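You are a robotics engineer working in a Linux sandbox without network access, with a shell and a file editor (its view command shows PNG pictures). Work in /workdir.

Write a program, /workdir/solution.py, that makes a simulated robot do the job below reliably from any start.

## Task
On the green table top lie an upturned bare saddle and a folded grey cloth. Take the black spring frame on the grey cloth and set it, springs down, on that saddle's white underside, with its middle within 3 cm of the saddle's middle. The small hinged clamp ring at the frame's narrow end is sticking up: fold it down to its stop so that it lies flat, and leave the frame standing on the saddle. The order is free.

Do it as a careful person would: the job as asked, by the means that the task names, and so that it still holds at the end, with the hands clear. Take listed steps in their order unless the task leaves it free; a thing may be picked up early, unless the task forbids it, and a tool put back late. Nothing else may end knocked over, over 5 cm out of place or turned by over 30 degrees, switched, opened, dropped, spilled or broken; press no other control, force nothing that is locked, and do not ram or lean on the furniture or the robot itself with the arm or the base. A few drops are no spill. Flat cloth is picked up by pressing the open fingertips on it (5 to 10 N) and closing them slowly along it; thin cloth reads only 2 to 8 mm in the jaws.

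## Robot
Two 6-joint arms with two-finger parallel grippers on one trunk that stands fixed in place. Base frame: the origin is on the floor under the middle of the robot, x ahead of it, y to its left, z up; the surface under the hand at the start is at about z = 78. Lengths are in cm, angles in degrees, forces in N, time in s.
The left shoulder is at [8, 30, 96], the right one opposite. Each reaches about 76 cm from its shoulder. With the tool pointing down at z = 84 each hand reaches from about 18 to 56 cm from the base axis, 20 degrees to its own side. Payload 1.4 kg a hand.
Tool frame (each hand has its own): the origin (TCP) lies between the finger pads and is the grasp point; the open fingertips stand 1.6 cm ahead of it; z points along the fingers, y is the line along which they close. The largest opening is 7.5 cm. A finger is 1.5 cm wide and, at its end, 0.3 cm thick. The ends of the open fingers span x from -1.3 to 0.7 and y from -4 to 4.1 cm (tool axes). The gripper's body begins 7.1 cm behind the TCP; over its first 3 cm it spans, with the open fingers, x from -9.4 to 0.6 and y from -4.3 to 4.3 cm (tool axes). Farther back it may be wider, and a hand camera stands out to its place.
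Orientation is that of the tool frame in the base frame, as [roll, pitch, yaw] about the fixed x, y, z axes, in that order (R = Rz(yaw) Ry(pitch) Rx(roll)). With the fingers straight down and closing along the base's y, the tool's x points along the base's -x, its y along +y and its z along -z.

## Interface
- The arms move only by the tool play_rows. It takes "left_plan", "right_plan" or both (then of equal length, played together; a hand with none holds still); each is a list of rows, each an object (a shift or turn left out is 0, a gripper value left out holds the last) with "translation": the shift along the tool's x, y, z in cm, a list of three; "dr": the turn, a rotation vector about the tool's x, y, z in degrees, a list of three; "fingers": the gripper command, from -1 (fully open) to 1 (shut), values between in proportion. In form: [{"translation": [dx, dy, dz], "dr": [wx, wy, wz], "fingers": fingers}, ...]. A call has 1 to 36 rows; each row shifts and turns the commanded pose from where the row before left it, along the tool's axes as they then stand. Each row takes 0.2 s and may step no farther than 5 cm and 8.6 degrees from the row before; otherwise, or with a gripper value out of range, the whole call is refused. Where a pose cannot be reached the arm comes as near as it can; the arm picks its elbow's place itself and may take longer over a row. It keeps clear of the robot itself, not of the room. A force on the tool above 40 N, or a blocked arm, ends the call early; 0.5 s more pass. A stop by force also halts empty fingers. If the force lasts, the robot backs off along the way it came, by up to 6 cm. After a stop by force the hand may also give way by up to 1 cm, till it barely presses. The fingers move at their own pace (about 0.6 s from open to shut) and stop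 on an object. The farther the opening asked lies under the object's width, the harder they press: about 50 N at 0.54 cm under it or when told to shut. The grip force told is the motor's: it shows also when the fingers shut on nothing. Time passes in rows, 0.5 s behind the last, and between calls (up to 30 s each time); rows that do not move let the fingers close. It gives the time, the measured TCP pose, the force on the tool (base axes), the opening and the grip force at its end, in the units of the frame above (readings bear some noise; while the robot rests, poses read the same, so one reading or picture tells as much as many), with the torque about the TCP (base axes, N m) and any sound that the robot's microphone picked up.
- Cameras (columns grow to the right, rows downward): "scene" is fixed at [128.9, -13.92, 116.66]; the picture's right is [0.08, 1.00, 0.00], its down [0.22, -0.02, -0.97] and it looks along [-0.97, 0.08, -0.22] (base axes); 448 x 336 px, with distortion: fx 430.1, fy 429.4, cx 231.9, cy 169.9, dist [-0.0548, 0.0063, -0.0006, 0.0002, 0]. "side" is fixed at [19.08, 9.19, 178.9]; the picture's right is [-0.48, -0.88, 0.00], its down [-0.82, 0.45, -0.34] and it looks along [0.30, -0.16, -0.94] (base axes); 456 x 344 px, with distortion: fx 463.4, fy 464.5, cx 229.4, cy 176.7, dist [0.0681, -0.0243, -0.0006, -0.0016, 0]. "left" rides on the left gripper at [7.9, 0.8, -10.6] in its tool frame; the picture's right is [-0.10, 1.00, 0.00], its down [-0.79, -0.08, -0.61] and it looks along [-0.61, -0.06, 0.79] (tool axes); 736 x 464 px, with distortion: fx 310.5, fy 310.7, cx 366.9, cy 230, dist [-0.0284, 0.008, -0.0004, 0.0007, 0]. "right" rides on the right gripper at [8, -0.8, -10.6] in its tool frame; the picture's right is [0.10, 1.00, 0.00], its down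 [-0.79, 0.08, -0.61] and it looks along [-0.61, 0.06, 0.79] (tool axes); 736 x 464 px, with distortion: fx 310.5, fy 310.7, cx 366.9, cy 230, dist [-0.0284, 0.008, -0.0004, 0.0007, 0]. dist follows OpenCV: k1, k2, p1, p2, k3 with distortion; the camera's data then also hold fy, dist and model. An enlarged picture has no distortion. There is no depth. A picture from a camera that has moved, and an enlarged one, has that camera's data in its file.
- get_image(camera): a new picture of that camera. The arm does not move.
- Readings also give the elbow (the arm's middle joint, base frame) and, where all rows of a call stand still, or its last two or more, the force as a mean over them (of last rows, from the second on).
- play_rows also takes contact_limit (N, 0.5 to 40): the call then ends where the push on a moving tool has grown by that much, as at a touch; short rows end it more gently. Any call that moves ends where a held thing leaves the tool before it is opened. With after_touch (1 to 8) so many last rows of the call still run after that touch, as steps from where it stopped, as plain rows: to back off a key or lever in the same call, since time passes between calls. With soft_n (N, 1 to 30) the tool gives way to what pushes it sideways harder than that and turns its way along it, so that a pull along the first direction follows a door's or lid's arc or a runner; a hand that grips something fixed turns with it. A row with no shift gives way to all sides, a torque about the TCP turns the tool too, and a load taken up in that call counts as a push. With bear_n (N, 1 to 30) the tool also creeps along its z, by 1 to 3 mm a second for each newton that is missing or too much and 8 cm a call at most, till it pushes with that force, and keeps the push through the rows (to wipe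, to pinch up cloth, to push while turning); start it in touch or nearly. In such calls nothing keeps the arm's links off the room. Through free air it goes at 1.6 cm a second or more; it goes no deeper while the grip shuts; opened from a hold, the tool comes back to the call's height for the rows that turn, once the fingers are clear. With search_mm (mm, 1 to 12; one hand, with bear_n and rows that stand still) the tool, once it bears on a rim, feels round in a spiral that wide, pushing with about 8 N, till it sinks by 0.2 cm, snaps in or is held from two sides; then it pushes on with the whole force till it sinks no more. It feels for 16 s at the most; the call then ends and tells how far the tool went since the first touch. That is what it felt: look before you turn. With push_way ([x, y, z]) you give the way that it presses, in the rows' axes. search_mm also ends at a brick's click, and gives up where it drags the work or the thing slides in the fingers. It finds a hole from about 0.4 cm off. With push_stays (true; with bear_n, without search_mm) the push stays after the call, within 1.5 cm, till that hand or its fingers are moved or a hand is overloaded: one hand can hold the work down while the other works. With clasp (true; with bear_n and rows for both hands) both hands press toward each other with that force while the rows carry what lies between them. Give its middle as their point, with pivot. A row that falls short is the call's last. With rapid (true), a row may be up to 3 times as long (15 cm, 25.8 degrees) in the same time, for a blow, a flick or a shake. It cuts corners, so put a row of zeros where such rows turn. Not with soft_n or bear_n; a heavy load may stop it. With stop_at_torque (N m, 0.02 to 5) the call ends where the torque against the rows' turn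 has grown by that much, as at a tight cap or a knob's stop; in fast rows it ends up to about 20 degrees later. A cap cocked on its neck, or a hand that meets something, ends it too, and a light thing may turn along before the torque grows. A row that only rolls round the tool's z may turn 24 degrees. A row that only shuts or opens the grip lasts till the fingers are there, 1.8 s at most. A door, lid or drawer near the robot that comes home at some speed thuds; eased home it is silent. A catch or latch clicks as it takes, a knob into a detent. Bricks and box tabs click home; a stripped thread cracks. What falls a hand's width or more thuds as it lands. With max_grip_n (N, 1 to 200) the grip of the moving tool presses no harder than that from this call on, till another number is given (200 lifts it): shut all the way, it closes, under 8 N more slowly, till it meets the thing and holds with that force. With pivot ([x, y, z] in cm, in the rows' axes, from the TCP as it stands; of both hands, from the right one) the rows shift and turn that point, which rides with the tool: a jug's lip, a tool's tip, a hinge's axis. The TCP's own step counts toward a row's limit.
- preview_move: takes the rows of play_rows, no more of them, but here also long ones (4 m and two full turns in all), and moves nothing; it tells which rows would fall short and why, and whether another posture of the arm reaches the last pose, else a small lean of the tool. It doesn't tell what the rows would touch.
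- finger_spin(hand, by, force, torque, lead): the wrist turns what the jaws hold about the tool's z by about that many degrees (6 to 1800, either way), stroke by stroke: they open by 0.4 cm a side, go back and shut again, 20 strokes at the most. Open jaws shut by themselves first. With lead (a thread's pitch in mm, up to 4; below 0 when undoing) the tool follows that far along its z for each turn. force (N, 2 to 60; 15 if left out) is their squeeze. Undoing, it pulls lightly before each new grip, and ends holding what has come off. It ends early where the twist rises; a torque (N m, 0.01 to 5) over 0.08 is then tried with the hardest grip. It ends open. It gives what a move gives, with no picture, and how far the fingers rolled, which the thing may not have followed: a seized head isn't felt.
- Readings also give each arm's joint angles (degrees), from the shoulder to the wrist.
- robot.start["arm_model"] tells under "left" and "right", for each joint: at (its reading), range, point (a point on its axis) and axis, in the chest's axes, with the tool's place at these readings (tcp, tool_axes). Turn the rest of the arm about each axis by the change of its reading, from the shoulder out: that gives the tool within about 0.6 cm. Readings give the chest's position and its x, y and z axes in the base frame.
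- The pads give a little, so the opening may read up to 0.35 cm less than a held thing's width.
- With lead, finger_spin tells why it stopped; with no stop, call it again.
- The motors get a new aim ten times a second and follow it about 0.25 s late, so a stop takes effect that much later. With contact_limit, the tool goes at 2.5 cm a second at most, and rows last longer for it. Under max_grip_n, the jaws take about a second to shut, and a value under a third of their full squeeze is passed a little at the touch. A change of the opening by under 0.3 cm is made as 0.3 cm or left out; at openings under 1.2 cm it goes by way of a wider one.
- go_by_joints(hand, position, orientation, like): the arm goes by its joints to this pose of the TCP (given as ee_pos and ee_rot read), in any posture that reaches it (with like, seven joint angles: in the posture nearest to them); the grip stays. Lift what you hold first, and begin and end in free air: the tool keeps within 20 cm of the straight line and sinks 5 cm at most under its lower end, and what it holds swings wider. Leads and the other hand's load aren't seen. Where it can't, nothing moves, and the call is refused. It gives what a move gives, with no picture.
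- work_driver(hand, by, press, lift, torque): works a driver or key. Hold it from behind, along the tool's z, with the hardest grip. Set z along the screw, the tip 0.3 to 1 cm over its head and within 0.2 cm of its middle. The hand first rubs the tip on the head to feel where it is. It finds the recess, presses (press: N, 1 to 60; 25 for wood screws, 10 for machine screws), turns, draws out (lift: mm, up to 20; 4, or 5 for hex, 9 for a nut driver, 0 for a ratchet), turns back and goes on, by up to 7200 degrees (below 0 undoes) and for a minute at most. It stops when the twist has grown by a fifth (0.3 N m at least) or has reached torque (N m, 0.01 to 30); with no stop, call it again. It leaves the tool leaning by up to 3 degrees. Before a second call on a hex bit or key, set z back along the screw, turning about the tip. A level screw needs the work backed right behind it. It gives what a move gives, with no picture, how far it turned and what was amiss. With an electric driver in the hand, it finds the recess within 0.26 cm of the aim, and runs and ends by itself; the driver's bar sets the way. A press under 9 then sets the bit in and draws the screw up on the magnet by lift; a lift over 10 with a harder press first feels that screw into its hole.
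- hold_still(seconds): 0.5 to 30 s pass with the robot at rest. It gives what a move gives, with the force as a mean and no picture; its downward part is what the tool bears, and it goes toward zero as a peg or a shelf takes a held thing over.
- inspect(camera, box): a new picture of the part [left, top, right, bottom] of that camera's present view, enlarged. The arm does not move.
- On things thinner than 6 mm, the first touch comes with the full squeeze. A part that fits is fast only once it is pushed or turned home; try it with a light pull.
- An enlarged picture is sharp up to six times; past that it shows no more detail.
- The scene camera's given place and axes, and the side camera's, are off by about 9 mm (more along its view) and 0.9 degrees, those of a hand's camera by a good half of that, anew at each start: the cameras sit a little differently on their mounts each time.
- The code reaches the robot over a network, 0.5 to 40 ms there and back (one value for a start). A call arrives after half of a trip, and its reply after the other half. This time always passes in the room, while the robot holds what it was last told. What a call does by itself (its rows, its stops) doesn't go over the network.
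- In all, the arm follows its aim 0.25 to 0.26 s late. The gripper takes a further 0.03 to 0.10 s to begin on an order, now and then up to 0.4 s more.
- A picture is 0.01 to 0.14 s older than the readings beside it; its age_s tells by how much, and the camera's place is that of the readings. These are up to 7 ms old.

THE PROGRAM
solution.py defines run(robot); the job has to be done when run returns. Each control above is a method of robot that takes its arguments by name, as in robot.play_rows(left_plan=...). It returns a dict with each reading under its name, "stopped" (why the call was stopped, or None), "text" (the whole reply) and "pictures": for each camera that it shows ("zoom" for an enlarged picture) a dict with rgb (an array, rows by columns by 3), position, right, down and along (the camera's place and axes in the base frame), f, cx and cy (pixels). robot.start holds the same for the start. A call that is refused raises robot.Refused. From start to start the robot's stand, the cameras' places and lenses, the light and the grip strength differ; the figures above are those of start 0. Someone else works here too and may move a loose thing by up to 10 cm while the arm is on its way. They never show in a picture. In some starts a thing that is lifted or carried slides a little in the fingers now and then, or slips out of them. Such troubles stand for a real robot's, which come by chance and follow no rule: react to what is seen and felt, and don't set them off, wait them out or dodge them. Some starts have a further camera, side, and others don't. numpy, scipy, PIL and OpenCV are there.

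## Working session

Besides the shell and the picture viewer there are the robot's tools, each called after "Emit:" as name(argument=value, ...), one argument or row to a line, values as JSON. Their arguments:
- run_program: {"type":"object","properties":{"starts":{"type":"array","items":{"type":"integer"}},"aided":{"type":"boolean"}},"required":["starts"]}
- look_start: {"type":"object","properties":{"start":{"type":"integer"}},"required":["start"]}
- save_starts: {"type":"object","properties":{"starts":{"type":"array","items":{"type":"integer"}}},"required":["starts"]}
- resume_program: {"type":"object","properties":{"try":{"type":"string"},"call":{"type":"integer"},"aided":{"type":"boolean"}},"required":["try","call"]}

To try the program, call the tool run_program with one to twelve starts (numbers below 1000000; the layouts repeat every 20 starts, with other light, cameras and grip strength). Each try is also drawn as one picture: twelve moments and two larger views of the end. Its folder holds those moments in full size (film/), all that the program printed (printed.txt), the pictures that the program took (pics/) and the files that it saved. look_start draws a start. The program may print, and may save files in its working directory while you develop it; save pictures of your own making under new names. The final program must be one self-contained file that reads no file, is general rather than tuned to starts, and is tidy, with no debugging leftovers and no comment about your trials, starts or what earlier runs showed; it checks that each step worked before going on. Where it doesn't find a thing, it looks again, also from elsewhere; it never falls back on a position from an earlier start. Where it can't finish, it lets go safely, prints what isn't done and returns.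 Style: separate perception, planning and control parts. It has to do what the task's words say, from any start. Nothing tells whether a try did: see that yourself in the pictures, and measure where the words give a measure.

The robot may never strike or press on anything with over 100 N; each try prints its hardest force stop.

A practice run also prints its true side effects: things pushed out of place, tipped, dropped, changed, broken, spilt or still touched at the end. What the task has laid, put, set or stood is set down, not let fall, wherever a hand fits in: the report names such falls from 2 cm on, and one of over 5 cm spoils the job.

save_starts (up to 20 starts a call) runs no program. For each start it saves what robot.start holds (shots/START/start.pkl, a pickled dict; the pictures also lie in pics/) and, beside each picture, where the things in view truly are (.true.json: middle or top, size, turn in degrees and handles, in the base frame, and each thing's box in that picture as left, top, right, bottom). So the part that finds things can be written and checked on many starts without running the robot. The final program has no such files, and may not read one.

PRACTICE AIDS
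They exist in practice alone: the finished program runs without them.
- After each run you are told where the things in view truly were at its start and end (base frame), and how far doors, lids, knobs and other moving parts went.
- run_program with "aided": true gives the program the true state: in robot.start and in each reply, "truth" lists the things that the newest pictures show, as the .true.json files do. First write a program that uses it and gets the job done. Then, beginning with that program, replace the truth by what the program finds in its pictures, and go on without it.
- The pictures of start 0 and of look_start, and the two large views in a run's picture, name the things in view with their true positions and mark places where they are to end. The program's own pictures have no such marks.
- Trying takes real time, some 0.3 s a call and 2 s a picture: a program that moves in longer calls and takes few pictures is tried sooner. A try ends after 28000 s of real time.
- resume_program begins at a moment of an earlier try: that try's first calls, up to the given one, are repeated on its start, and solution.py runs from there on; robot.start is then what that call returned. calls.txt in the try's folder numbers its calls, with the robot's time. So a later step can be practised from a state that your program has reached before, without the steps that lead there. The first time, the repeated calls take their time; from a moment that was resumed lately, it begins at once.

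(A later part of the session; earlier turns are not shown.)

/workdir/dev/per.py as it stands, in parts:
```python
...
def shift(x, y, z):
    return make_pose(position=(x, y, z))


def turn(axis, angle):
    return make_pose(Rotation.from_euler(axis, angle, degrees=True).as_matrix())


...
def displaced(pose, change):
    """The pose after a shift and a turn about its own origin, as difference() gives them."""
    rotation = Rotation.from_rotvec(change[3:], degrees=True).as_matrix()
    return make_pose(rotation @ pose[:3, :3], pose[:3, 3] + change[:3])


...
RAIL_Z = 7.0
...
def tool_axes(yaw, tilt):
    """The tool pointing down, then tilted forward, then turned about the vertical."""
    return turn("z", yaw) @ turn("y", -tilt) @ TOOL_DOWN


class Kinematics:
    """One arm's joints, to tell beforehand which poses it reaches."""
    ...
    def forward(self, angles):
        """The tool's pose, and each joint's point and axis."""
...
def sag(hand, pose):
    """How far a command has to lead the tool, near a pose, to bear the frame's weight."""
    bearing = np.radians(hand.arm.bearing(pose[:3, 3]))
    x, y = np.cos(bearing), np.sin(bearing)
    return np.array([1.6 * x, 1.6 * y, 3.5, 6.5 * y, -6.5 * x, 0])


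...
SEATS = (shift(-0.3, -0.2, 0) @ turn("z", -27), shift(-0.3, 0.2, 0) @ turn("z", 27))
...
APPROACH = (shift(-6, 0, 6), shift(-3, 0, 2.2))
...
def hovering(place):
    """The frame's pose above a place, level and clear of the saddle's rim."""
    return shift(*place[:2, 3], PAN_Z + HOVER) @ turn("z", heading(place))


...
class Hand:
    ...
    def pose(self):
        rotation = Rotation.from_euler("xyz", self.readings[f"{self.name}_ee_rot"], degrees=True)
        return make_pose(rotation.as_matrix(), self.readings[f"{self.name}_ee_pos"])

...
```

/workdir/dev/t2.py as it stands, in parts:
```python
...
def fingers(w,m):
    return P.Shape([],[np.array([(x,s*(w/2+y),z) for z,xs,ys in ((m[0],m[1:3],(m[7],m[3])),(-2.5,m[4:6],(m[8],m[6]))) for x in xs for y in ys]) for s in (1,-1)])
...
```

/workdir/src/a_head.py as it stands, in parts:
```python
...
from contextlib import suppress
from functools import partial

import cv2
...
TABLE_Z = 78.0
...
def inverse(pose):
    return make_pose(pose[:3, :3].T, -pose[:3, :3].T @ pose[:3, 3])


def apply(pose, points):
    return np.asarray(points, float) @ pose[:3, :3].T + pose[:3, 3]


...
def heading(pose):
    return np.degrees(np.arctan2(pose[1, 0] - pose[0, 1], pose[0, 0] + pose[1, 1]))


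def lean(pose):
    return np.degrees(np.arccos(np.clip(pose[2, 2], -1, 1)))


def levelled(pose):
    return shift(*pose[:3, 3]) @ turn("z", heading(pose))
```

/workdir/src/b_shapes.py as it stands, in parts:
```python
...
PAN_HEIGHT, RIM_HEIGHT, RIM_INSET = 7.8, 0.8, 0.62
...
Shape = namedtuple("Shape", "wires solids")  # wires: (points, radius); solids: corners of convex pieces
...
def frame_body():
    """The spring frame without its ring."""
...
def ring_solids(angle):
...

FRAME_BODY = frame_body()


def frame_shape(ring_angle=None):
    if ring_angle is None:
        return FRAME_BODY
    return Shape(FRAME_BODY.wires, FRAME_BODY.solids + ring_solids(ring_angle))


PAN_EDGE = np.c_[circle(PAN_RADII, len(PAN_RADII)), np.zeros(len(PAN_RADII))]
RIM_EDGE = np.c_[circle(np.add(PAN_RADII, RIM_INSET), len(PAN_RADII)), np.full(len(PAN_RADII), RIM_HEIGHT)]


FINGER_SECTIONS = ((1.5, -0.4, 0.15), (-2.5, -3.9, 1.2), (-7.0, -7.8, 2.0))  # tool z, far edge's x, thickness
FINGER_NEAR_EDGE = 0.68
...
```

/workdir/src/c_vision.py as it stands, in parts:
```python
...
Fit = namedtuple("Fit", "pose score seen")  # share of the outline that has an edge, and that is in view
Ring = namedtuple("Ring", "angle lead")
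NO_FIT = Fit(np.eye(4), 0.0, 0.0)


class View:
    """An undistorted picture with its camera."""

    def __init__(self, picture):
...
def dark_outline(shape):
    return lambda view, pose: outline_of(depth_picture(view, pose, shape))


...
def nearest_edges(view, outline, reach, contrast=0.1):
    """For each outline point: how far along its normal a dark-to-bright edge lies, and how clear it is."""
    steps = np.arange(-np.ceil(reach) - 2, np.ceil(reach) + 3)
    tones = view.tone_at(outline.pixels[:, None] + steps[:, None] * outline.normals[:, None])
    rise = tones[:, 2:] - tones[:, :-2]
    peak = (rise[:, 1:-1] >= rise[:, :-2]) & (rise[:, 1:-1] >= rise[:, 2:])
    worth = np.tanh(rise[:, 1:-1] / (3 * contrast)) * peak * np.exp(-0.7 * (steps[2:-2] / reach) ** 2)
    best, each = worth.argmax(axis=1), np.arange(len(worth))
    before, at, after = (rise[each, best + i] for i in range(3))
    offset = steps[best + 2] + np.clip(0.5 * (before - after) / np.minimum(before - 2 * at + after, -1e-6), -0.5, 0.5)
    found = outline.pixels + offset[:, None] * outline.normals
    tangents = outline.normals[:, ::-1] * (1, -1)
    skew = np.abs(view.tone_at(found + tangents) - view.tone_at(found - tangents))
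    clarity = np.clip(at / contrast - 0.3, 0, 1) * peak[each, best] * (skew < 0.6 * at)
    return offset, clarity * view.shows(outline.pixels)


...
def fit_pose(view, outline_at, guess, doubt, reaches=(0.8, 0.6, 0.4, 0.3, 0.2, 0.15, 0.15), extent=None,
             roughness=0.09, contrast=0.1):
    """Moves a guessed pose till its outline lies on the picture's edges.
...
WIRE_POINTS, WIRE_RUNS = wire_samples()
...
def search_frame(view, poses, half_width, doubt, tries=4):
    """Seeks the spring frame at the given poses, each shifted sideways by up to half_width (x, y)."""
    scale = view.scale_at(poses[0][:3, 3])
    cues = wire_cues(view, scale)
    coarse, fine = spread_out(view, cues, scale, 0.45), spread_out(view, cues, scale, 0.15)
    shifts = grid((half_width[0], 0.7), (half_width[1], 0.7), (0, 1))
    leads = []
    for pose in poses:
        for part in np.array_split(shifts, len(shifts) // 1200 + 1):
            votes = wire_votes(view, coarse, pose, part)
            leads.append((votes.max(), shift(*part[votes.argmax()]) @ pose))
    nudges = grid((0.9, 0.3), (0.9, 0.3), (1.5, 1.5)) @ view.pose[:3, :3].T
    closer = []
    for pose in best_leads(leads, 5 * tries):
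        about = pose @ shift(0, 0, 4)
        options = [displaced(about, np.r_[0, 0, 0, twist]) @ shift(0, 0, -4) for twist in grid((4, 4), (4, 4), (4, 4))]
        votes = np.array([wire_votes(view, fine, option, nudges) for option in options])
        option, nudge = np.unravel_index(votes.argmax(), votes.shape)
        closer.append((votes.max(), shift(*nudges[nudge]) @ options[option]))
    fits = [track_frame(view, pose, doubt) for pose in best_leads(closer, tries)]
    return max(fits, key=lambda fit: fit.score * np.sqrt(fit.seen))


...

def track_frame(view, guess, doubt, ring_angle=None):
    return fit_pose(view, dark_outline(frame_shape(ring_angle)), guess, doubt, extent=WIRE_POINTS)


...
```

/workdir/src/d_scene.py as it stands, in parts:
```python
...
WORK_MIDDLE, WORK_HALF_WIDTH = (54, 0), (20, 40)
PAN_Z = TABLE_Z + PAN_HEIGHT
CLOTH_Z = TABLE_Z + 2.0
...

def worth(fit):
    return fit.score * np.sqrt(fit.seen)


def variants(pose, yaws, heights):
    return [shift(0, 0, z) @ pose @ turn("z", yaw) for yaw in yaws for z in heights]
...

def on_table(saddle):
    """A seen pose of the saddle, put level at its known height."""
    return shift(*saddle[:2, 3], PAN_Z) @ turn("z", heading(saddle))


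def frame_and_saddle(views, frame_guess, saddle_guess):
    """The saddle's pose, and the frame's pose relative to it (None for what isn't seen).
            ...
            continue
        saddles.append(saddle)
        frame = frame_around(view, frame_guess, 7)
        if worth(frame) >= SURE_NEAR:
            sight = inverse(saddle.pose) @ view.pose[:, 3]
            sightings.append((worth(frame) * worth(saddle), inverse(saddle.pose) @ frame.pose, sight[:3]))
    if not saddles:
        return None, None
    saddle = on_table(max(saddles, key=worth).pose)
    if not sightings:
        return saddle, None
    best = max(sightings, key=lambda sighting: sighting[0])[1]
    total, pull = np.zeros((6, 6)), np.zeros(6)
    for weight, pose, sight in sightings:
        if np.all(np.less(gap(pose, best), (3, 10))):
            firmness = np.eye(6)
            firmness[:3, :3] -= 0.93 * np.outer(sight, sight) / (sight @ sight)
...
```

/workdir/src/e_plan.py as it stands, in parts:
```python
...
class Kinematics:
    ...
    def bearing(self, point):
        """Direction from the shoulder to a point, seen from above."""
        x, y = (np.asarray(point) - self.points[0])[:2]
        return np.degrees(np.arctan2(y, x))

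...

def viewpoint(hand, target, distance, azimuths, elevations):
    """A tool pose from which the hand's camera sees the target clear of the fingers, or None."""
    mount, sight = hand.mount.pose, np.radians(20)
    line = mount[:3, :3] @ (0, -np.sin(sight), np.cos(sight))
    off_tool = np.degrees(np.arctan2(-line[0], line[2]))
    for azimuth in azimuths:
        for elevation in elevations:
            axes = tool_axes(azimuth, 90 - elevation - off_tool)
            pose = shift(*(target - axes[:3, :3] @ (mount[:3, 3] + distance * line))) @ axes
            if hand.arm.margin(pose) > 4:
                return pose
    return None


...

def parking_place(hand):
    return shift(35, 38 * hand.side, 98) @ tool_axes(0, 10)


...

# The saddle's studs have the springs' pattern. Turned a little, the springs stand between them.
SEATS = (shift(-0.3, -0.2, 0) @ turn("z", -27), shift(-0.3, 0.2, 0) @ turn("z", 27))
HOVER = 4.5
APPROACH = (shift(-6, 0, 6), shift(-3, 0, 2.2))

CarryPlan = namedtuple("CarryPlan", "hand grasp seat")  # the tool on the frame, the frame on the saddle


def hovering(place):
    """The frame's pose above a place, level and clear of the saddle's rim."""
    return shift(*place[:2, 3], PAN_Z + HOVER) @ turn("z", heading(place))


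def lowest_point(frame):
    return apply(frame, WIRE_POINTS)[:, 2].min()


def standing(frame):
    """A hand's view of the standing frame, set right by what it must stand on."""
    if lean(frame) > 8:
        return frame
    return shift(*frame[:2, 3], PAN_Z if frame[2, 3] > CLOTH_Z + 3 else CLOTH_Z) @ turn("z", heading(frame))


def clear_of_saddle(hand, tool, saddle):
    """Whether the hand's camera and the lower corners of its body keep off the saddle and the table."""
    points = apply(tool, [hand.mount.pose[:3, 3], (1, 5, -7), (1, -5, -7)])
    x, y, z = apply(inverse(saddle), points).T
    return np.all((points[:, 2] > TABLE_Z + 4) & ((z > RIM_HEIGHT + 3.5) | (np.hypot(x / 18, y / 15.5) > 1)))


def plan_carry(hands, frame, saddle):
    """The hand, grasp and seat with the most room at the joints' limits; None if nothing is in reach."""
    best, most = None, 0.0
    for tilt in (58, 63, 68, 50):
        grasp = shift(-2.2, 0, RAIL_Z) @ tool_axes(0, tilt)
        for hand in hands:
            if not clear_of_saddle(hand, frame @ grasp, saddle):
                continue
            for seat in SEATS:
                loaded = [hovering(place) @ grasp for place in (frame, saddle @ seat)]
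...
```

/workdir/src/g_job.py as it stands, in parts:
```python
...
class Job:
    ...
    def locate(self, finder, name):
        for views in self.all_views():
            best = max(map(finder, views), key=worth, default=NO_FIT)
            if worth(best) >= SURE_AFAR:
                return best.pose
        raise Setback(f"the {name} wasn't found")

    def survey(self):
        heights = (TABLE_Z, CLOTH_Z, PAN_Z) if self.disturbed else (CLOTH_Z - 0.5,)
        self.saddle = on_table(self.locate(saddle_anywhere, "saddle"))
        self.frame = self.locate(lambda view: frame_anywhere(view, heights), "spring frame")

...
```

```bash
cd /workdir && for s in 19 10 25 16; do echo "== $s"; cut -c1-150 runs/011_start$s/log.txt | sed -n '/^CARRY/,$p' | grep -v "around\|refind\|^COMPARE\|FIND_HOLD\|inspect side\|camera_mount" | sed -n '/w=5.1/,/LEAVE_FRAME/p' | head -60; done
```

```text
== 19
== 10
   #33 t=46.4 l 1 rows -> [54.92, 18.19, 86.29] w=5.11   
   #34 t=48.7 l 9 rows -> [54.72, 18.13, 95.78] w=5.11   
        trail [ 1.76 -0.32  4.31 -1.74 -7.32  0.67]
LINE_UP
   #35 inspect scene TRUE spring ([56.5, 17.9, 93.6], -91.0, 1)
  frame_and_saddle: ([ 55.44 -13.48  85.8 ] hd -18.4 lean 0.0, [-10.05  28.97   3.  ] hd 18.5 lean 1.8) [1.8s]
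BRING_OVER
   #37 t=51.3 l 1 rows -> [54.63, 18.08, 97.2] w=5.11   
        trail [ 1.65 -0.19  4.37 -2.01 -7.55  0.72]
BRING_OVER
   #38 t=54.4 l 13 rows -> [56.03, -11.44, 97.88] w=5.11   
        trail [ 1.06 -1.21  3.74 -4.07 -5.38 -0.6 ]
   #39 t=55.2 l 1 rows -> [55.53, -12.12, 97.51] w=5.11   
        trail [ 1.08 -1.34  3.61 -4.74 -5.13 -0.6 ]
   #40 t=56.0 l 1 rows -> [55.32, -12.51, 97.0] w=5.11   
        trail [ 1.22 -1.23  3.92 -5.21 -5.48 -0.13]
   #41 inspect scene TRUE spring ([56.5, -14.1, 94.5], -137.0, 4)
   #43 t=58.1 r 8 rows -> [39.54, -29.78, 109.34] w=7.49   
        trail [ 0.03  0.18  0.16  0.19 -0.3   0.64]
   #44 get_image right
  frame_and_saddle: ([ 57.2  -13.12  85.8 ] hd -13.1 lean 0.0, [ 0.73 -0.98  4.36] hd -28.8 lean 3.0) [2.8s]
BRING_OVER
   #45 t=61.6 l 1 rows -> [54.1, -11.44, 94.61] w=5.11   
        trail [ 1.36 -1.08  6.3  -6.23 -7.54  0.38]
   #46 inspect scene TRUE spring ([55.2, -13.1, 92.0], -135.0, 3)
   #48 t=62.3 r 1 rows -> [41.05, -29.3, 109.4] w=7.49   
        trail [0.28 0.06 0.1  0.09 0.02 0.06]
   #49 get_image right
  frame_and_saddle: ([ 55.36 -13.39  85.8 ] hd -18.7 lean 0.0, [-0.82 -0.68  1.73] hd -26.3 lean 2.9) [2.9s]
   #50 t=66.0 l 1 rows -> [54.49, -11.32, 95.2] w=5.11   
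        trail [ 1.35 -0.72  5.4  -5.46 -6.93  0.01]
   #51 t=67.3 l 4 rows -> [54.46, -10.7, 93.54] w=5.11   
        trail [ 1.37 -0.98  4.66 -4.93 -6.37 -0.14]
   #52 t=69.2 l 7 rows -> [54.0, -10.39, 92.32] w=5.11   
        trail [ 0.46 -0.31  0.22 -0.77 -1.19 -0.05]
   #53 t=70.1 l 2 rows -> [53.97, -10.49, 92.25] w=5.11   
        trail [ 0.03  0.1  -0.93  0.49  0.5   0.09]
LEAVE_FRAME
== 25
   #33 t=46.4 l 1 rows -> [54.88, 13.81, 85.67] w=5.11   
   #34 t=48.7 l 9 rows -> [54.92, 13.8, 95.24] w=5.11   
        trail [ 1.48 -0.49  4.23 -2.8  -7.16  0.36]
LINE_UP
   #35 inspect scene TRUE spring ([56.5, 13.3, 93.7], -90.0, 2)
  frame_and_saddle: ([ 58.99 -17.8   85.8 ] hd -16.8 lean 0.0, [-9.85 29.46  2.81] hd 17.9 lean 1.7) [1.7s]
BRING_OVER
   #37 t=51.2 l 1 rows -> [54.81, 13.83, 96.79] w=5.11   
        trail [ 1.42 -0.44  4.27 -2.86 -7.45  0.6 ]
BRING_OVER
   #38 t=54.4 l 12 rows -> [56.88, -14.27, 94.84] w=5.11   
        trail [ 1.29 -1.28  6.27 -6.44 -7.55 -0.33]
   #39 t=55.2 l 1 rows -> [57.48, -15.37, 97.86] w=5.11   
        trail [ 0.58 -0.85  3.25 -3.84 -4.   -0.17]
   #40 t=56.2 l 2 rows -> [56.27, -14.57, 93.64] w=5.11   
        trail [ 1.21 -1.45  6.65 -7.36 -7.53 -0.22]
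   #41 t=57.1 l 2 rows -> [56.93, -15.37, 95.16] w=5.11   
        trail [ 0.94 -1.08  5.13 -5.38 -5.59 -0.01]
   #42 inspect scene TRUE spring ([56.5, -16.4, 92.0], -135.0, 2)
   #44 t=59.3 r 8 rows -> [44.21, -33.92, 110.13] w=7.51   
        trail [0.16 0.04 0.04 0.56 0.21 0.24]
   #45 get_image right TRUE spring ([57.3, -17.2, 94.5], -135.0, 3)
  frame_and_saddle: ([ 57.91 -17.74  85.8 ] hd -17.7 lean 0.0, [0.36 1.37 1.93] hd -26.5 lean 1.7) [3.1s]
BRING_OVER
   #46 t=63.9 l 2 rows -> [56.22, -15.94, 95.75] w=5.11  SHORT 
   #47 inspect scene TRUE spring ([57.3, -18.4, 96.9], -135.0, 3)
   #49 get_image right TRUE spring ([57.3, -18.3, 96.8], -135.0, 3)
  frame_and_saddle: ([ 57.94 -17.74  85.8 ] hd -17.9 lean 0.0, [2.04 0.35 6.38] hd -26.4 lean 3.6) [2.8s]
BRING_OVER
   #50 t=68.0 l 2 rows -> [54.24, -15.98, 97.09] w=5.11   
        trail [ 1.   -0.88  0.53 -1.66 -1.87 -0.24]
   #51 t=68.9 l 2 rows -> [54.18, -15.84, 95.13] w=5.11   
        trail [ 0.92 -0.86  0.12 -1.21 -1.22 -0.5 ]
   #52 t=69.6 l 1 rows -> [53.77, -15.64, 93.3] w=5.11   
        trail [ 1.23 -1.01  1.15 -2.43 -2.66 -0.35]
   #53 t=70.3 l 1 rows -> [53.86, -15.9, 93.6] w=5.11   
        trail [ 1.37 -0.86  1.51 -2.8  -3.36 -0.09]
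   #54 inspect scene TRUE spring ([54.0, -17.6, 91.7], -136.0, 4)
   #56 get_image right
  frame_and_saddle: ([ 57.91 -17.75  85.8 ] hd -17.4 lean 0.0, [-2.1  -0.6   1.51] hd -27.9 lean 3.9) [2.7s]
BRING_OVER
   #57 t=74.0 l 2 rows -> [54.96, -16.09, 95.78] w=5.11   
        trail [ 1.7  -0.67  2.14 -3.23 -4.7   0.15]
   #58 t=75.0 l 1 rows -> [55.67, -16.14, 97.72] w=5.11   
        trail [ 1.25 -0.47  0.7  -1.32 -2.67  0.15]
   #59 t=75.7 l 1 rows -> [55.32, -15.82, 96.23] w=5.11   
        trail [ 1.3  -0.6   1.15 -1.72 -2.94  0.31]
   #60 inspect scene TRUE spring ([55.3, -17.7, 94.4], -136.0, 1)
   #62 get_image right
  frame_and_saddle: ([ 58.04 -17.76  85.8 ] hd -16.9 lean 0.0, [-0.64 -0.23  4.26] hd -27.2 lean 0.5) [2.4s]
   #63 t=79.3 l 3 rows -> [55.26, -15.65, 94.32] w=5.11   
        trail [ 1.66 -0.8   0.28 -1.98 -3.    0.28]
   #64 t=80.6 l 4 rows -> [55.81, -16.11, 91.81] w=5.11   
        trail [ 1.48 -0.54  0.42 -2.23 -3.06  0.26]
   #65 t=81.7 l 3 rows -> [55.58, -16.24, 91.79] w=5.11   
        trail [ 0.23  0.13 -0.98  0.81  0.43  0.15]
LEAVE_FRAME
== 16
   #35 t=44.8 l 1 rows -> [54.87, 13.08, 86.03] w=5.11   
   #36 t=47.1 l 9 rows -> [54.66, 12.93, 95.64] w=5.11   
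        trail [ 1.72 -0.37  4.19 -2.42 -7.27  0.53]
LINE_UP
   #37 inspect scene TRUE spring ([56.4, 12.8, 93.7], -89.0, 2)
  frame_and_saddle: ([ 55.18 -18.76  85.8 ] hd -17.9 lean 0.0, [-9.71 29.17  2.53] hd 19.3 lean 1.7) [2.1s]
BRING_OVER
   #39 t=49.9 l 1 rows -> [54.63, 13.04, 97.52] w=5.11   
        trail [ 1.54 -0.51  4.27 -2.47 -7.47  0.55]
BRING_OVER
   #40 t=53.2 l 13 rows -> [55.49, -15.88, 96.99] w=5.11  SHORT 
   #41 inspect scene TRUE spring ([57.3, -18.2, 96.5], -132.0, 5)
   #43 t=55.4 r 8 rows -> [39.54, -34.24, 109.35] w=7.49   
        trail [ 0.05 -0.04  0.07  0.27  0.27  0.02]
   #44 get_image right TRUE spring ([57.0, -17.9, 94.9], -132.0, 5)
  frame_and_saddle: ([ 55.95 -18.18  85.8 ] hd -13.7 lean 0.0, [1.05 0.27 5.55] hd -23.6 lean 4.6) [2.7s]
BRING_OVER
   #45 t=59.4 l 2 rows -> [54.21, -15.95, 95.46] w=5.11   
        trail [ 1.49 -0.74  3.91 -4.68 -3.88  0.63]
   #46 t=60.1 l 1 rows -> [54.64, -15.64, 96.66] w=5.11   
        trail [ 1.31 -0.78  3.04 -4.18 -3.25  0.47]
   #47 t=60.8 l 1 rows -> [54.48, -15.55, 96.62] w=5.11   
        trail [ 1.38 -0.84  2.45 -4.11 -3.26  0.46]
   #48 t=61.5 l 1 rows -> [54.51, -15.56, 96.33] w=5.11   
        trail [ 1.38 -0.87  2.14 -4.01 -3.24  0.41]
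   #49 inspect scene TRUE spring ([55.5, -17.8, 94.2], -136.0, 1)
   #51 get_image right
  frame_and_saddle: ([ 55.04 -18.67  85.8 ] hd -18.6 lean 0.0, [-0.35 -0.25  4.17] hd -27.5 lean 0.4) [3.2s]
   #52 t=66.5 l 3 rows -> [54.54, -15.61, 93.61] w=5.11   
        trail [ 1.34 -0.79  2.19 -4.16 -3.76  0.76]
   #53 t=67.6 l 3 rows -> [54.95, -15.97, 92.51] w=5.11   
        trail [ 0.88 -0.35  1.84 -2.91 -2.57  0.88]
   #54 t=69.0 l 4 rows -> [54.89, -16.07, 92.33] w=5.07   
        trail [ 0.06  0.1  -0.82  0.14  0.27  0.12]
LEAVE_FRAME
```

```bash
cd /workdir && python3 - <<'E'
import pickle
L=pickle.load(open('runs/011_start25/log.pkl','rb'))
for i in range(33,66):
    n,kw,r=L[i]
    print(i,n,r.get('t'),r.get('left_ee_pos'),r.get('left_ee_rot'),r.get('left_joint angles'))
print(L[46][2]['text'][-700:])
print(L[44][2].keys(), L[45][2].keys(), L[42][2].keys())
E
cp solution.py dev/sol_011.py
cat > solution.py <<'E'
def run(robot):
    print(robot.start['t'], robot.start['left_ee_pos'])
    for i in range(14):
        r=robot.hold_still(seconds=0.5)
        print(r['t'], r['left_ee_pos'], r['left_ee_rot'], r['left_joint angles'])
E
```

```text
33 play_rows 46.4 [54.88, 13.81, 85.67] [171.5, 55.3, 171.9] [24.4, 30.8, 0.0, 110.9, -14.5, 111.7, 9.9]
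34 play_rows 48.7 [54.92, 13.8, 95.24] [170.5, 54.2, 170.7] [24.4, 21.6, 0.0, 99.5, 7.1, 111.5, 9.4]
35 inspect None None None None
36 inspect None None None None
37 play_rows 51.2 [54.81, 13.83, 96.79] [171.4, 55.5, 171.2] [24.3, 19.7, 0.0, 99.4, 7.7, 111.2, 9.3]
38 play_rows 54.4 [56.88, -14.27, 94.84] [167.9, 52.8, 124.4] [41.8, 66.2, 0.0, 24.1, 36.0, 91.1, -8.3]
39 play_rows 55.2 [57.48, -15.37, 97.86] [168.2, 59.4, 124.2] [41.8, 61.9, 0.0, 30.1, 28.0, 89.7, -7.1]
40 play_rows 56.2 [56.27, -14.57, 93.64] [172.1, 51.6, 127.3] [41.8, 67.4, 0.0, 23.3, 37.3, 89.3, -6.7]
41 play_rows 57.1 [56.93, -15.37, 95.16] [170.9, 57.7, 126.0] [41.8, 60.7, 0.0, 37.0, 24.1, 88.7, -6.5]
42 inspect None None None None
43 inspect None None None None
44 play_rows 59.3 [56.94, -15.36, 96.03] [170.7, 58.2, 125.9] [41.8, 60.4, 0.0, 36.1, 24.9, 88.8, -6.5]
45 get_image None None None None
46 play_rows 63.9 [56.22, -15.94, 95.75] [173.2, 55.4, 127.5] [42.5, 67.7, 0.0, 20.2, 36.5, 88.6, -5.7]
47 inspect None None None None
48 inspect None None None None
49 get_image None None None None
50 play_rows 68.0 [54.24, -15.98, 97.09] [175.7, 56.4, 129.2] [43.4, 56.6, 0.0, 39.2, 27.7, 88.1, -4.1]
51 play_rows 68.9 [54.18, -15.84, 95.13] [176.1, 54.0, 129.6] [43.4, 58.8, 0.0, 37.8, 29.2, 88.2, -4.1]
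52 play_rows 69.6 [53.77, -15.64, 93.3] [177.1, 50.9, 130.0] [43.4, 61.4, 0.0, 35.0, 32.7, 87.8, -4.2]
53 play_rows 70.3 [53.86, -15.9, 93.6] [177.2, 51.4, 129.9] [43.5, 61.9, 0.0, 33.6, 33.0, 87.6, -4.1]
54 inspect None None None None
55 inspect None None None None
56 get_image None None None None
57 play_rows 74.0 [54.96, -16.09, 95.78] [175.8, 53.8, 129.5] [43.1, 65.9, 0.0, 22.4, 37.8, 88.2, -4.4]
58 play_rows 75.0 [55.67, -16.14, 97.72] [174.0, 57.5, 128.2] [42.8, 61.8, 0.0, 28.6, 31.9, 88.3, -4.8]
59 play_rows 75.7 [55.32, -15.82, 96.23] [174.3, 55.0, 128.3] [42.9, 62.6, 0.0, 28.7, 33.5, 88.5, -5.1]
60 inspect None None None None
61 inspect None None None None
62 get_image None None None None
63 play_rows 79.3 [55.26, -15.65, 94.32] [174.3, 55.2, 128.5] [42.8, 59.6, 0.0, 39.1, 26.0, 88.5, -5.0]
64 play_rows 80.6 [55.81, -16.11, 91.81] [174.3, 55.2, 128.5] [42.8, 62.3, 0.0, 39.7, 22.6, 88.5, -5.0]
65 play_rows 81.7 [55.58, -16.24, 91.79] [174.6, 56.1, 128.6] [42.9, 60.8, 0.0, 43.3, 19.7, 88.3, -4.7]
_gripper_force: 49.6
left_joint angles: [42.5, 67.7, 0.0, 20.2, 36.5, 88.6, -5.7]
left_elbow: [25.5, 12.21, 105.99]
left hand out of reach, approached as far as the arm can: row 2 (row 2: the arm is stretched; short by 0.8 cm and 0.0 degrees)
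right_ee_pos: [44.26, -33.93, 110.13]
right_ee_rot: [-179.3, 39.2, -134.8]
right_wrist_force: [-3.4, 2.7, -3.8]
right_torque: [-0.06, -0.01, -0.07]
right_width: 7.51
right_gripper_force: 0.0
right_joint angles: [-14.9, 14.8, 0.0, 62.8, 79.6, 57.2, -53.1]
right_elbow: [14.52, -32.2, 121.5]
left joints allow a turn about the tool's z of: [20.0, -30.0]
chest position: [0.02, -0.0, 96.0]
chest axes: [[1.0, 0.0, -0.0001], [0.0, 1.0, 0.0], [0.0001, 0.0, 1.0]]
dict_keys(['stopped', 'text', 't', 'left_ee_pos', 'left_ee_rot', 'left_wrist_force', 'left_torque', 'left_width', 'left_gripper_force', 'left_joint angles', 'left_elbow', 'right_ee_pos', 'right_ee_rot', 'right_wrist_force', 'right_torque', 'right_width', 'right_gripper_force', 'right_joint angles', 'right_elbow', "right joints allow a turn about the tool's z of", 'chest position', 'chest axes', 'truth', 'pictures']) dict_keys(['stopped', 'text', 'taken', 'truth', 'pictures']) dict_keys(['stopped', 'text', '1.48 times; it has an f, cx and cy of its own', 'truth', 'pictures'])
```

Emit:
resume_program(
  try="011_start25",
  call=38,
)

```text
start 25: the program ran to its end; ended at 69 s after 14 calls; force stops 0; side effects: saddle frame is still touched; picture: runs/012_start25/film.png
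truly, at the start (base frame, cm): spring frame middle [56.9, 13.0, 84.3], turned -90.0 degrees; bicycle saddle middle [55.9, -17.6, 82.4], turned -111.0 degrees; seat post clamp middle [58.6, 13.0, 89.3], turned to 80.0 degrees (shut 0.0, open 100.0); flange nut middle [51.0, -31.6, 78.3], turned -50.0 degrees; flange nut middle [55.1, -36.6, 78.3], turned -21.0 degrees; flange nut middle [57.0, -33.7, 78.3], turned -67.0 degrees; flange nut middle [57.2, -35.0, 78.3], turned -44.0 degrees; flange nut middle [58.9, -32.0, 78.3], turned -90.0 degrees; folded cleaning cloth middle [57.0, 13.0, 79.0], turned -90.0 degrees; torn bag of nuts middle [72.2, -38.7, 79.4]
truly, at the end (base frame, cm): spring frame middle [57.0, -15.6, 92.5], turned -134.0 degrees; bicycle saddle middle [55.9, -17.6, 82.4], turned -111.0 degrees; seat post clamp middle [59.3, -18.1, 95.4], turned to -0.0 degrees (shut 0.0, open 100.0); flange nut middle [51.0, -31.6, 78.3], turned -50.0 degrees; flange nut middle [58.9, -32.0, 78.3], turned -90.0 degrees; flange nut middle [57.0, -33.7, 78.3], turned -67.0 degrees; flange nut middle [57.2, -35.0, 78.3], turned -44.0 degrees; flange nut middle [55.1, -36.6, 78.3], turned -21.0 degrees; folded cleaning cloth middle [57.0, 13.0, 79.0], turned -90.0 degrees; torn bag of nuts middle [72.2, -38.7, 79.4]; bottle cap middle [59.3, -71.6, 81.0], turned -53.0 degrees
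truly, parts that move: seat post clamp turns from 0 (shut) to 100 (open) degrees: 80 at the start, -0 to 80 on the way, -0 at the end
54.4 [56.9, -14.27, 94.82]
55.5 [57.0, -14.33, 94.77] [167.8, 52.9, 124.4] [41.8, 66.5, 0.0, 23.6, 35.9, 91.1, -8.3]
56.5 [56.96, -14.32, 94.66] [167.9, 52.8, 124.5] [41.8, 66.5, 0.0, 23.9, 35.9, 91.1, -8.3]
57.5 [56.99, -14.36, 94.58] [167.9, 52.7, 124.5] [41.8, 66.9, 0.0, 23.2, 36.2, 91.1, -8.3]
58.5 [56.98, -14.36, 94.58] [167.9, 52.7, 124.5] [41.8, 66.9, 0.0, 23.3, 36.2, 91.1, -8.3]
59.5 [56.98, -14.36, 94.59] [167.9, 52.7, 124.5] [41.8, 66.9, 0.0, 23.3, 36.2, 91.1, -8.3]
60.5 [56.98, -14.36, 94.59] [167.9, 52.7, 124.5] [41.8, 66.9, 0.0, 23.3, 36.1, 91.1, -8.3]
61.5 [56.98, -14.36, 94.6] [167.9, 52.7, 124.5] [41.8, 66.9, 0.0, 23.3, 36.1, 91.1, -8.3]
62.5 [56.97, -14.36, 94.6] [167.9, 52.7, 124.5] [41.8, 66.8, 0.0, 23.4, 36.1, 91.1, -8.3]
63.5 [56.97, -14.36, 94.6] [167.9, 52.7, 124.4] [41.8, 66.8, 0.0, 23.4, 36.1, 91.1, -8.3]
64.6 [56.97, -14.36, 94.61] [167.9, 52.7, 124.4] [41.8, 66.8, 0.0, 23.4, 36.1, 91.1, -8.3]
65.6 [56.96, -14.36, 94.61] [167.9, 52.7, 124.4] [41.8, 66.8, 0.0, 23.4, 36.1, 91.1, -8.3]
66.6 [56.96, -14.36, 94.62] [167.9, 52.7, 124.4] [41.8, 66.8, 0.0, 23.4, 36.1, 91.1, -8.3]
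67.6 [56.96, -14.36, 94.63] [167.9, 52.7, 124.4] [41.8, 66.8, 0.0, 23.5, 36.1, 91.1, -8.3]
68.6 [56.96, -14.36, 94.63] [167.9, 52.7, 124.4] [41.8, 66.7, 0.0, 23.5, 36.1, 91.1, -8.3]
```

```bash
cd /workdir && cat > solution.py <<'E'
def run(robot):
    print(robot.start['t'], robot.start['left_ee_pos'])
    for i in range(12):
        r=robot.play_rows(right_plan=[{}])
        print(r['t'], r['left_ee_pos'], r['left_ee_rot'], r['left_joint angles'])
E
```

```text
(no output)
```

Emit:
resume_program(
  try="011_start25",
  call=41,
)

```text
start 25: the program ran to its end; ended at 66 s after 12 calls; force stops 0; side effects: saddle frame is still touched; picture: runs/013_start25/film.png
truly, at the start (base frame, cm): spring frame middle [56.9, 13.0, 84.3], turned -90.0 degrees; bicycle saddle middle [55.9, -17.6, 82.4], turned -111.0 degrees; seat post clamp middle [58.6, 13.0, 89.3], turned to 80.0 degrees (shut 0.0, open 100.0); flange nut middle [51.0, -31.6, 78.3], turned -50.0 degrees; flange nut middle [55.1, -36.6, 78.3], turned -21.0 degrees; flange nut middle [57.0, -33.7, 78.3], turned -67.0 degrees; flange nut middle [57.2, -35.0, 78.3], turned -44.0 degrees; flange nut middle [58.9, -32.0, 78.3], turned -90.0 degrees; folded cleaning cloth middle [57.0, 13.0, 79.0], turned -90.0 degrees; torn bag of nuts middle [72.2, -38.7, 79.4]
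truly, at the end (base frame, cm): spring frame middle [57.3, -17.2, 94.5], turned -135.0 degrees; bicycle saddle middle [55.9, -17.6, 82.4], turned -111.0 degrees; seat post clamp middle [59.4, -19.4, 97.7], turned to -0.0 degrees (shut 0.0, open 100.0); flange nut middle [51.0, -31.6, 78.3], turned -50.0 degrees; flange nut middle [58.9, -32.0, 78.3], turned -90.0 degrees; flange nut middle [57.0, -33.7, 78.3], turned -67.0 degrees; flange nut middle [57.2, -35.0, 78.3], turned -44.0 degrees; flange nut middle [55.1, -36.6, 78.3], turned -21.0 degrees; torn bag of nuts middle [72.2, -38.7, 79.4]; folded cleaning cloth middle [57.0, 13.0, 79.0], turned -90.0 degrees; bottle cap middle [59.3, -71.6, 81.0], turned -53.0 degrees
truly, parts that move: seat post clamp turns from 0 (shut) to 100 (open) degrees: 80 at the start, -0 to 80 on the way, -0 at the end
57.1 [56.94, -15.36, 95.16]
58.0 [56.89, -15.38, 96.15] [170.6, 58.4, 125.8] [41.9, 59.9, 0.0, 36.9, 24.4, 88.8, -6.4]
58.7 [56.89, -15.34, 95.98] [170.7, 58.2, 125.9] [41.8, 60.0, 0.0, 37.0, 24.4, 88.8, -6.5]
59.4 [56.89, -15.34, 95.99] [170.7, 58.2, 125.9] [41.8, 60.0, 0.0, 37.0, 24.4, 88.8, -6.5]
60.1 [56.9, -15.34, 96.0] [170.7, 58.2, 125.9] [41.8, 60.0, 0.0, 36.9, 24.4, 88.8, -6.5]
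60.9 [56.9, -15.35, 96.0] [170.7, 58.2, 125.9] [41.8, 60.0, 0.0, 36.9, 24.4, 88.8, -6.5]
61.6 [56.9, -15.35, 96.01] [170.7, 58.2, 125.9] [41.8, 60.0, 0.0, 36.9, 24.4, 88.8, -6.4]
62.3 [56.9, -15.35, 96.01] [170.7, 58.2, 125.9] [41.8, 60.0, 0.0, 36.9, 24.4, 88.8, -6.4]
63.0 [56.9, -15.35, 96.02] [170.7, 58.3, 125.9] [41.8, 60.0, 0.0, 36.9, 24.4, 88.8, -6.4]
63.7 [56.9, -15.36, 96.02] [170.7, 58.3, 125.9] [41.8, 60.0, 0.0, 36.9, 24.4, 88.8, -6.4]
64.5 [56.91, -15.36, 96.03] [170.7, 58.3, 125.9] [41.8, 60.0, 0.0, 36.8, 24.4, 88.8, -6.4]
65.2 [56.91, -15.36, 96.03] [170.7, 58.3, 125.9] [41.8, 60.0, 0.0, 36.8, 24.4, 88.8, -6.4]
65.9 [56.91, -15.36, 96.03] [170.7, 58.3, 125.9] [41.8, 60.0, 0.0, 36.8, 24.4, 88.8, -6.4]
```

```bash
cd /workdir && cp dev/sol_011.py solution.py && cat > dev/t20.py <<'E'
import sys,pickle; sys.path.insert(0,'dev')
from per import *
np.set_printoptions(precision=1,suppress=True,linewidth=200)
st=pickle.load(open('runs/011_start25/log.pkl','rb'))[0][2]
class H: pass
def solve(arm,pose):
    angles, lever = arm.rest.copy(), 15.0
    for _ in range(60):
        tool, points, axes = arm.forward(angles)
        error = np.r_[pose[:3, 3] - tool[:3, 3], lever * cv2.Rodrigues(pose[:3, :3] @ tool[:3, :3].T)[0].ravel()]
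        if np.linalg.norm(error) < 0.05: return angles
        slopes = np.vstack([np.cross(axes, tool[:3, 3] - points).T, lever * axes.T])
        step = np.linalg.solve(slopes.T @ slopes + 0.5 * np.eye(6), slopes.T @ error)
        angles = np.clip(angles + np.degrees(step * min(1, 0.4 / np.abs(step).max())), *arm.limits.T)
    return angles*np.nan
for name in ('left','right'):
    h=H(); h.arm=Kinematics(st,name); print(h.arm.limits.T, h.arm.points)
    for fr,sd in (((51.9,13),(50.9,-17.6)),((56.9,18),(55.9,-12.6)),((56.9,13),(55.9,-17.6))):
        frame=shift(*fr,80); saddle=shift(*sd,85.8)@turn('z',-19)
        for tilt in (50,58,63,68,73):
            grasp = shift(-2.2, 0, RAIL_Z) @ tool_axes(0, tilt)
            out=[]
            for p in (frame@APPROACH[0]@grasp,frame@grasp,displaced(hovering(frame)@grasp,sag(h,frame)),displaced(hovering(saddle@SEATS[0])@grasp,sag(h,saddle)),saddle@SEATS[0]@grasp):
                a=solve(h.arm,p); out.append(str(a[2:5]))
            print(name,fr,tilt,*out)
E
python3 dev/t20.py
```

```text
[[-148.  -88.    2.  -88.    2. -118.]
 [ 173.  118.  175.   88.  178.  118.]] [[  6.   30.   91.9]
 [  8.   30.   96. ]
 [ 19.8  30.1 119.6]
 [ 44.1  30.1 113.1]
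 [ 47.9  30.1 105.6]
 [ 43.9  30.1 102.1]]
left (51.9, 13) 50 [122.6   7.2 113.6] [117.1  -5.5 110.1] [101.5  14.1 110.6] [42.8 30.6 90.9] [56.5 23.3 90.9]
left (51.9, 13) 58 [130.8  -6.5 117.7] [125.  -20.4 113.5] [111.2  -0.5 113.9] [63.  10.5 91.1] [72.5  5.3 91. ]
left (51.9, 13) 63 [135.7 -15.9 120.2] [129.4 -30.5 115.5] [116.7 -10.  115.8] [71.8 -0.5 91.1] [80.1 -5.2 91.1]
left (51.9, 13) 68 [140.3 -26.2 122.5] [133.2 -41.  117.3] [121.8 -20.1 117.5] [ 79.  -10.9  91.2] [ 86.4 -15.3  91.2]
left (51.9, 13) 73 [144.5 -37.4 124.6] [136.4 -52.1 118.9] [126.4 -30.7 119. ] [ 84.9 -21.1  91.2] [ 91.6 -25.2  91.2]
left (56.9, 18) 50 [118.    4.5 105.3] [110.   -5.3 103.1] [ 94.9  13.2 103.4] [40.7 31.8 85. ] [55.5 23.9 85.1]
left (56.9, 18) 58 [126.9  -9.8 107.9] [118.4 -20.6 105.2] [105.2  -1.8 105.4] [61.9 11.2 84.3] [71.4  5.9 84.3]
left (56.9, 18) 63 [131.9 -19.3 109.4] [123.1 -30.5 106.4] [111.  -11.4 106.6] [70.8  0.1 83.9] [79.1 -4.6 83.9]
left (56.9, 18) 68 [136.5 -29.4 110.8] [127.  -40.7 107.5] [116.2 -21.3 107.7] [ 78.  -10.4  83.5] [ 85.5 -14.8  83.6]
left (56.9, 18) 73 [140.7 -40.1 112.1] [130.3 -51.3 108.5] [120.8 -31.5 108.6] [ 83.9 -20.5  83.2] [ 90.9 -24.8  83.2]
left (56.9, 13) 50 [112.4   7.4 110.7] [104.5  -1.9 107.9] [ 89.3  16.  108.3] [nan nan nan] [25.  38.1 88.1]
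left (56.9, 13) 58 [121.3  -6.9 114.1] [113.  -17.  110.8] [ 99.8   0.8 111.1] [41.4 20.  87.8] [54.6 13.2 87.8]
left (56.9, 13) 63 [126.2 -16.4 116.2] [117.7 -27.  112.4] [105.8  -9.  112.7] [54.4  6.9 87.6] [64.6  1.6 87.6]
left (56.9, 13) 68 [130.9 -26.6 118. ] [121.7 -37.1 113.9] [111.  -19.  114.2] [63.7 -4.6 87.5] [72.4 -9.1 87.5]
left (56.9, 13) 73 [135.  -37.3 119.7] [125.  -47.6 115.3] [115.7 -29.3 115.4] [ 70.6 -15.1  87.3] [ 78.4 -19.3  87.4]
[[-148.  -88.    2.  -88.    2. -118.]
 [ 173.  118.  175.   88.  178.  118.]] [[  6.  -30.   91.9]
 [  8.  -30.   96. ]
 [ 19.9 -29.9 119.6]
 [ 44.1 -29.8 112.5]
 [ 48.1 -29.8 105.1]
 [ 44.2 -29.9 101.6]]
right (51.9, 13) 50 [ 55.1  43.1 130.1] [ 46.5  35.9 127. ] [nan nan nan] [ 74.   56.6 139.6] [ 85.5  49.  138.1]
right (51.9, 13) 58 [ 67.4  28.5 136.6] [ 61.2  19.1 132.9] [ 37.   37.9 133.7] [ 79.8  50.1 148. ] [ 90.   43.5 146.3]
right (51.9, 13) 63 [ 74.1  18.7 140.5] [ 68.1   8.7 136.4] [ 50.4  24.1 137.1] [ 83.3  45.3 153.3] [ 92.7  39.6 151.4]
right (51.9, 13) 68 [ 80.2   8.  144.2] [ 74.   -2.3 139.6] [ 59.7  11.5 140.2] [ 87.1  39.5 158.4] [ 95.5  35.  156.5]
right (51.9, 13) 73 [ 85.6  -3.8 147.4] [ 78.7 -13.7 142.4] [ 66.9  -1.3 142.9] [ 91.1  31.7 163.4] [ 98.3  29.3 161.5]
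right (56.9, 18) 50 [nan nan nan] [nan nan nan] [nan nan nan] [ 34.4  75.  140. ] [ 54.7  63.6 138.6]
right (56.9, 18) 58 [nan nan nan] [nan nan nan] [nan nan nan] [ 45.3  66.3 148.4] [ 60.5  57.8 146.8]
right (56.9, 18) 63 [ 31.1  36.7 139.2] [nan nan nan] [nan nan nan] [ 50.9  60.9 153.5] [ 64.   53.9 151.9]
right (56.9, 18) 68 [ 45.8  21.7 142.6] [ 22.5  22.2 138.5] [nan nan nan] [ 56.1  54.9 158.7] [ 67.4  49.5 156.9]
right (56.9, 18) 73 [ 55.2   8.  145.6] [ 38.4   5.5 141.2] [nan nan nan] [ 61.7  47.1 163.7] [ 71.   44.  161.9]
right (56.9, 13) 50 [ 35.9  48.7 127.5] [nan nan nan] [nan nan nan] [ 57.6  58.9 138.5] [ 70.6  51.1 137.1]
right (56.9, 13) 58 [ 55.5  29.8 133.5] [ 41.9  25.6 130.1] [nan nan nan] [ 66.1  49.6 146.6] [ 76.9  43.3 145.1]
right (56.9, 13) 63 [ 63.8  19.  137. ] [ 52.7  13.1 133.2] [ 20.   35.6 133.7] [ 71.2  42.9 151.6] [ 80.8  37.7 150.1]
right (56.9, 13) 68 [ 71.    7.7 140.3] [ 60.4   1.4 136. ] [ 41.3  17.  136.5] [ 76.4  34.7 156.5] [ 84.8  30.9 155. ]
right (56.9, 13) 73 [ 77.   -4.3 143.2] [ 66.1 -10.2 138.6] [ 52.3   2.6 138.9] [ 82.   23.9 161.2] [ 89.1  22.2 159.7]
```

```bash
cd /workdir && cp -r src dev/src_011 && python3 - <<'E'
import re
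def sub(f,a,b,n=1):
    s=open(f).read(); assert s.count(a)>=1,(f,a); assert n!=1 or s.count(a)==1,(f,a,s.count(a)); open(f,'w').write(s.replace(a,b))
# unused code
sub('src/a_head.py','''def levelled(pose):
    return shift(*pose[:3, 3]) @ turn("z", heading(pose))
''','''def level_at(pose, z):
    """The pose set upright at a height."""
    return shift(*pose[:2, 3], z) @ turn("z", heading(pose))
''')
sub('src/a_head.py','from functools import partial\n','from itertools import product\n')
sub('src/b_shapes.py','''FRAME_BODY = frame_body()


def frame_shape(ring_angle=None):
    if ring_angle is None:
        return FRAME_BODY
    return Shape(FRAME_BODY.wires, FRAME_BODY.solids + ring_solids(ring_angle))


PAN_EDGE''','''FRAME_BODY = frame_body()
PAN_EDGE''')
sub('src/b_shapes.py','''RIM_HEIGHT)]


FINGER_SECTIONS''','''RIM_HEIGHT)]
FINGER_SECTIONS''')
sub('src/c_vision.py','''def track_frame(view, guess, doubt, ring_angle=None):
    return fit_pose(view, dark_outline(frame_shape(ring_angle)), guess, doubt, extent=WIRE_POINTS)''','''def track_frame(view, guess, doubt):
    return fit_pose(view, dark_outline(FRAME_BODY), guess, doubt, extent=WIRE_POINTS)''')
sub('src/c_vision.py','''NO_FIT = Fit(np.eye(4), 0.0, 0.0)
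''','''NO_FIT = Fit(np.eye(4), 0.0, 0.0)


def worth(fit):
    return fit.score * np.sqrt(fit.seen)
''')
sub('src/c_vision.py','key=lambda fit: fit.score * np.sqrt(fit.seen))','key=worth)',2)
sub('src/c_vision.py','''    worth = np.tanh(rise[:, 1:-1] / (3 * contrast)) * peak * np.exp(-0.7 * (steps[2:-2] / reach) ** 2)
    best, each = worth.argmax(axis=1), np.arange(len(worth))''','''    merit = np.tanh(rise[:, 1:-1] / (3 * contrast)) * peak * np.exp(-0.7 * (steps[2:-2] / reach) ** 2)
    best, each = merit.argmax(axis=1), np.arange(len(merit))''')
sub('src/d_scene.py','''def worth(fit):
    return fit.score * np.sqrt(fit.seen)


''','')
sub('src/d_scene.py','''def on_table(saddle):
    """A seen pose of the saddle, put level at its known height."""
    return shift(*saddle[:2, 3], PAN_Z) @ turn("z", heading(saddle))


''','')
sub('src/d_scene.py','on_table(max(saddles, key=worth).pose)','level_at(max(saddles, key=worth).pose, PAN_Z)')
sub('src/g_job.py','on_table(self.locate(saddle_anywhere, "saddle"))','level_at(self.locate(saddle_anywhere, "saddle"), PAN_Z)')

# planning
s=open('src/e_plan.py').read()
a=s.index('def viewpoint('); b=s.index('def parking_place')
s=s[:a]+'''def viewpoints(hand, target, distance, azimuths, elevations):
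    """Tool poses in reach from which the hand's camera sees the target clear of the fingers."""
    mount, sight = hand.mount.pose, np.radians(20)
    line = mount[:3, :3] @ (0, -np.sin(sight), np.cos(sight))
    off_tool = np.degrees(np.arctan2(-line[0], line[2]))
    for azimuth, elevation in product(azimuths, elevations):
        axes = tool_axes(azimuth, 90 - elevation - off_tool)
        pose = shift(*(target - axes[:3, :3] @ (mount[:3, 3] + distance * line))) @ axes
        if hand.arm.margin(pose) > 4:
            yield pose


def table_viewpoint(hand, y):
    """Where a hand looks over one half of the table; None if it can't."""
    return next(viewpoints(hand, np.array([WORK_MIDDLE[0], y, CLOTH_Z]), 42, (-30 * hand.side, 0), (38, 32)), None)


def frame_viewpoint(hand, frame, offsets):
    """Where a hand looks at the frame, from the first of some directions that it can; None if from none."""
    middle = apply(frame, (0, 0, 4))
    azimuths = [heading(frame) + offset for offset in offsets] + [hand.arm.bearing(middle)]
    return next(viewpoints(hand, middle, 28, azimuths, (37, 30)), None)


def saddle_viewpoint(hand, saddle, other_tool):
    """Where a hand watches the saddle from its own side, out of the other hand's way; None if nowhere."""
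    other_hand = apply(other_tool, [(0, 0, -back) for back in (0, 12, 24)])
    azimuths = [-hand.side * azimuth for azimuth in (45, 35, 25, 10)]
    posts = viewpoints(hand, apply(saddle, (0, 0, 4)), 42, azimuths, (33, 27))
    return next((post for post in posts if np.linalg.norm(other_hand - post[:3, 3], axis=1).min() > 18), None)


'''+s[b:]
a=s.index("# The saddle's studs")
s=s[:a]+'''# The saddle's studs have the springs' pattern. Turned a little, the springs stand between them.
SEATS = (shift(-0.3, -0.2, 0) @ turn("z", -27), shift(-0.3, 0.2, 0) @ turn("z", 27))
GRASPS = [shift(-2.2, 0, RAIL_Z) @ tool_axes(0, tilt) for tilt in (58, 63, 68, 50)]  # on the two rails
APPROACH = (shift(-6, 0, 6), shift(-3, 0, 2.2))
HOVER_Z = PAN_Z + 5.0  # a frame carried at this height clears the saddle's rim
LEAST_MARGIN, AMPLE_MARGIN = 15, 45  # at the joints' limits; a loaded arm is unsteady when nearly straight

CarryPlan = namedtuple("CarryPlan", "hand grasp place")  # the tool on the frame, the frame where it is put


def lowest_point(frame):
    return apply(frame, WIRE_POINTS)[:, 2].min()


def standing(frame):
    """A hand's view of the standing frame, set right by what it must stand on."""
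    return frame if lean(frame) > 8 else level_at(frame, PAN_Z if frame[2, 3] > CLOTH_Z + 3 else CLOTH_Z)


def keeps_clear(hand, tool, saddle):
    """Whether the hand's camera and the lower corners of its body keep off the saddle and the table."""
    points = apply(tool, [hand.mount.pose[:3, 3], (1, 5, -7), (1, -5, -7)])
    x, y, z = apply(inverse(saddle), points).T
    return np.all((points[:, 2] > TABLE_Z + 3) & ((z > RIM_HEIGHT + 2.2) | (np.hypot(x / 18, y / 15.5) > 1)))


def best_carry(hands, frame, places, saddle):
    """The hand, grasp and place with the most room at the joints' limits; None if nothing is in reach."""
    best, most = None, LEAST_MARGIN
    for grasp, hand, place in product(GRASPS, hands, places):
        if most < AMPLE_MARGIN and all(keeps_clear(hand, end @ grasp, saddle) for end in (frame, place)):
            poses = [end @ grasp for end in (frame, frame @ APPROACH[0], place)]
            loaded = [level_at(end, HOVER_Z) @ grasp for end in (frame, place)]
            margin = min(map(hand.arm.margin, poses + [displaced(pose, sag(hand, pose)) for pose in loaded]))
            if margin > most:
                best, most = CarryPlan(hand, grasp, place), margin
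    return best


def plan_carry(hands, frame, saddle):
    return best_carry(hands, frame, [saddle @ seat for seat in SEATS], saddle)


def plan_relay(hands, frame, saddle, free_place):
    """A carry to a free place, with the frame turned so that a hand can take it on to the saddle."""
    stops = [free_place @ turn("z", yaw) for yaw in (0, 40, -40)]
    return best_carry(hands, frame, [stop for stop in stops if plan_carry(hands, stop, saddle)], saddle)


'''
open('src/e_plan.py','w').write(s)
E
grep -n "hovering\|HOVER\b\|viewpoint(" src/*.py
```

```text
src/e_plan.py:75:def table_viewpoint(hand, y):
src/e_plan.py:80:def frame_viewpoint(hand, frame, offsets):
src/e_plan.py:87:def saddle_viewpoint(hand, saddle, other_tool):
src/g_job.py:37:                post = viewpoint(hand, np.array([54, hand.side * y, 82]), 42, [-hand.side * 30, 0], (38, 32))
src/g_job.py:59:            post = frame_viewpoint(hand, self.frame, offsets)
src/g_job.py:75:        post = None if watcher is None else saddle_viewpoint(watcher, self.saddle)
src/g_job.py:151:        hover = hovering(place) @ inverse(held)
src/g_job.py:183:            lifted = hovering(origin @ held) @ inverse(held)
```

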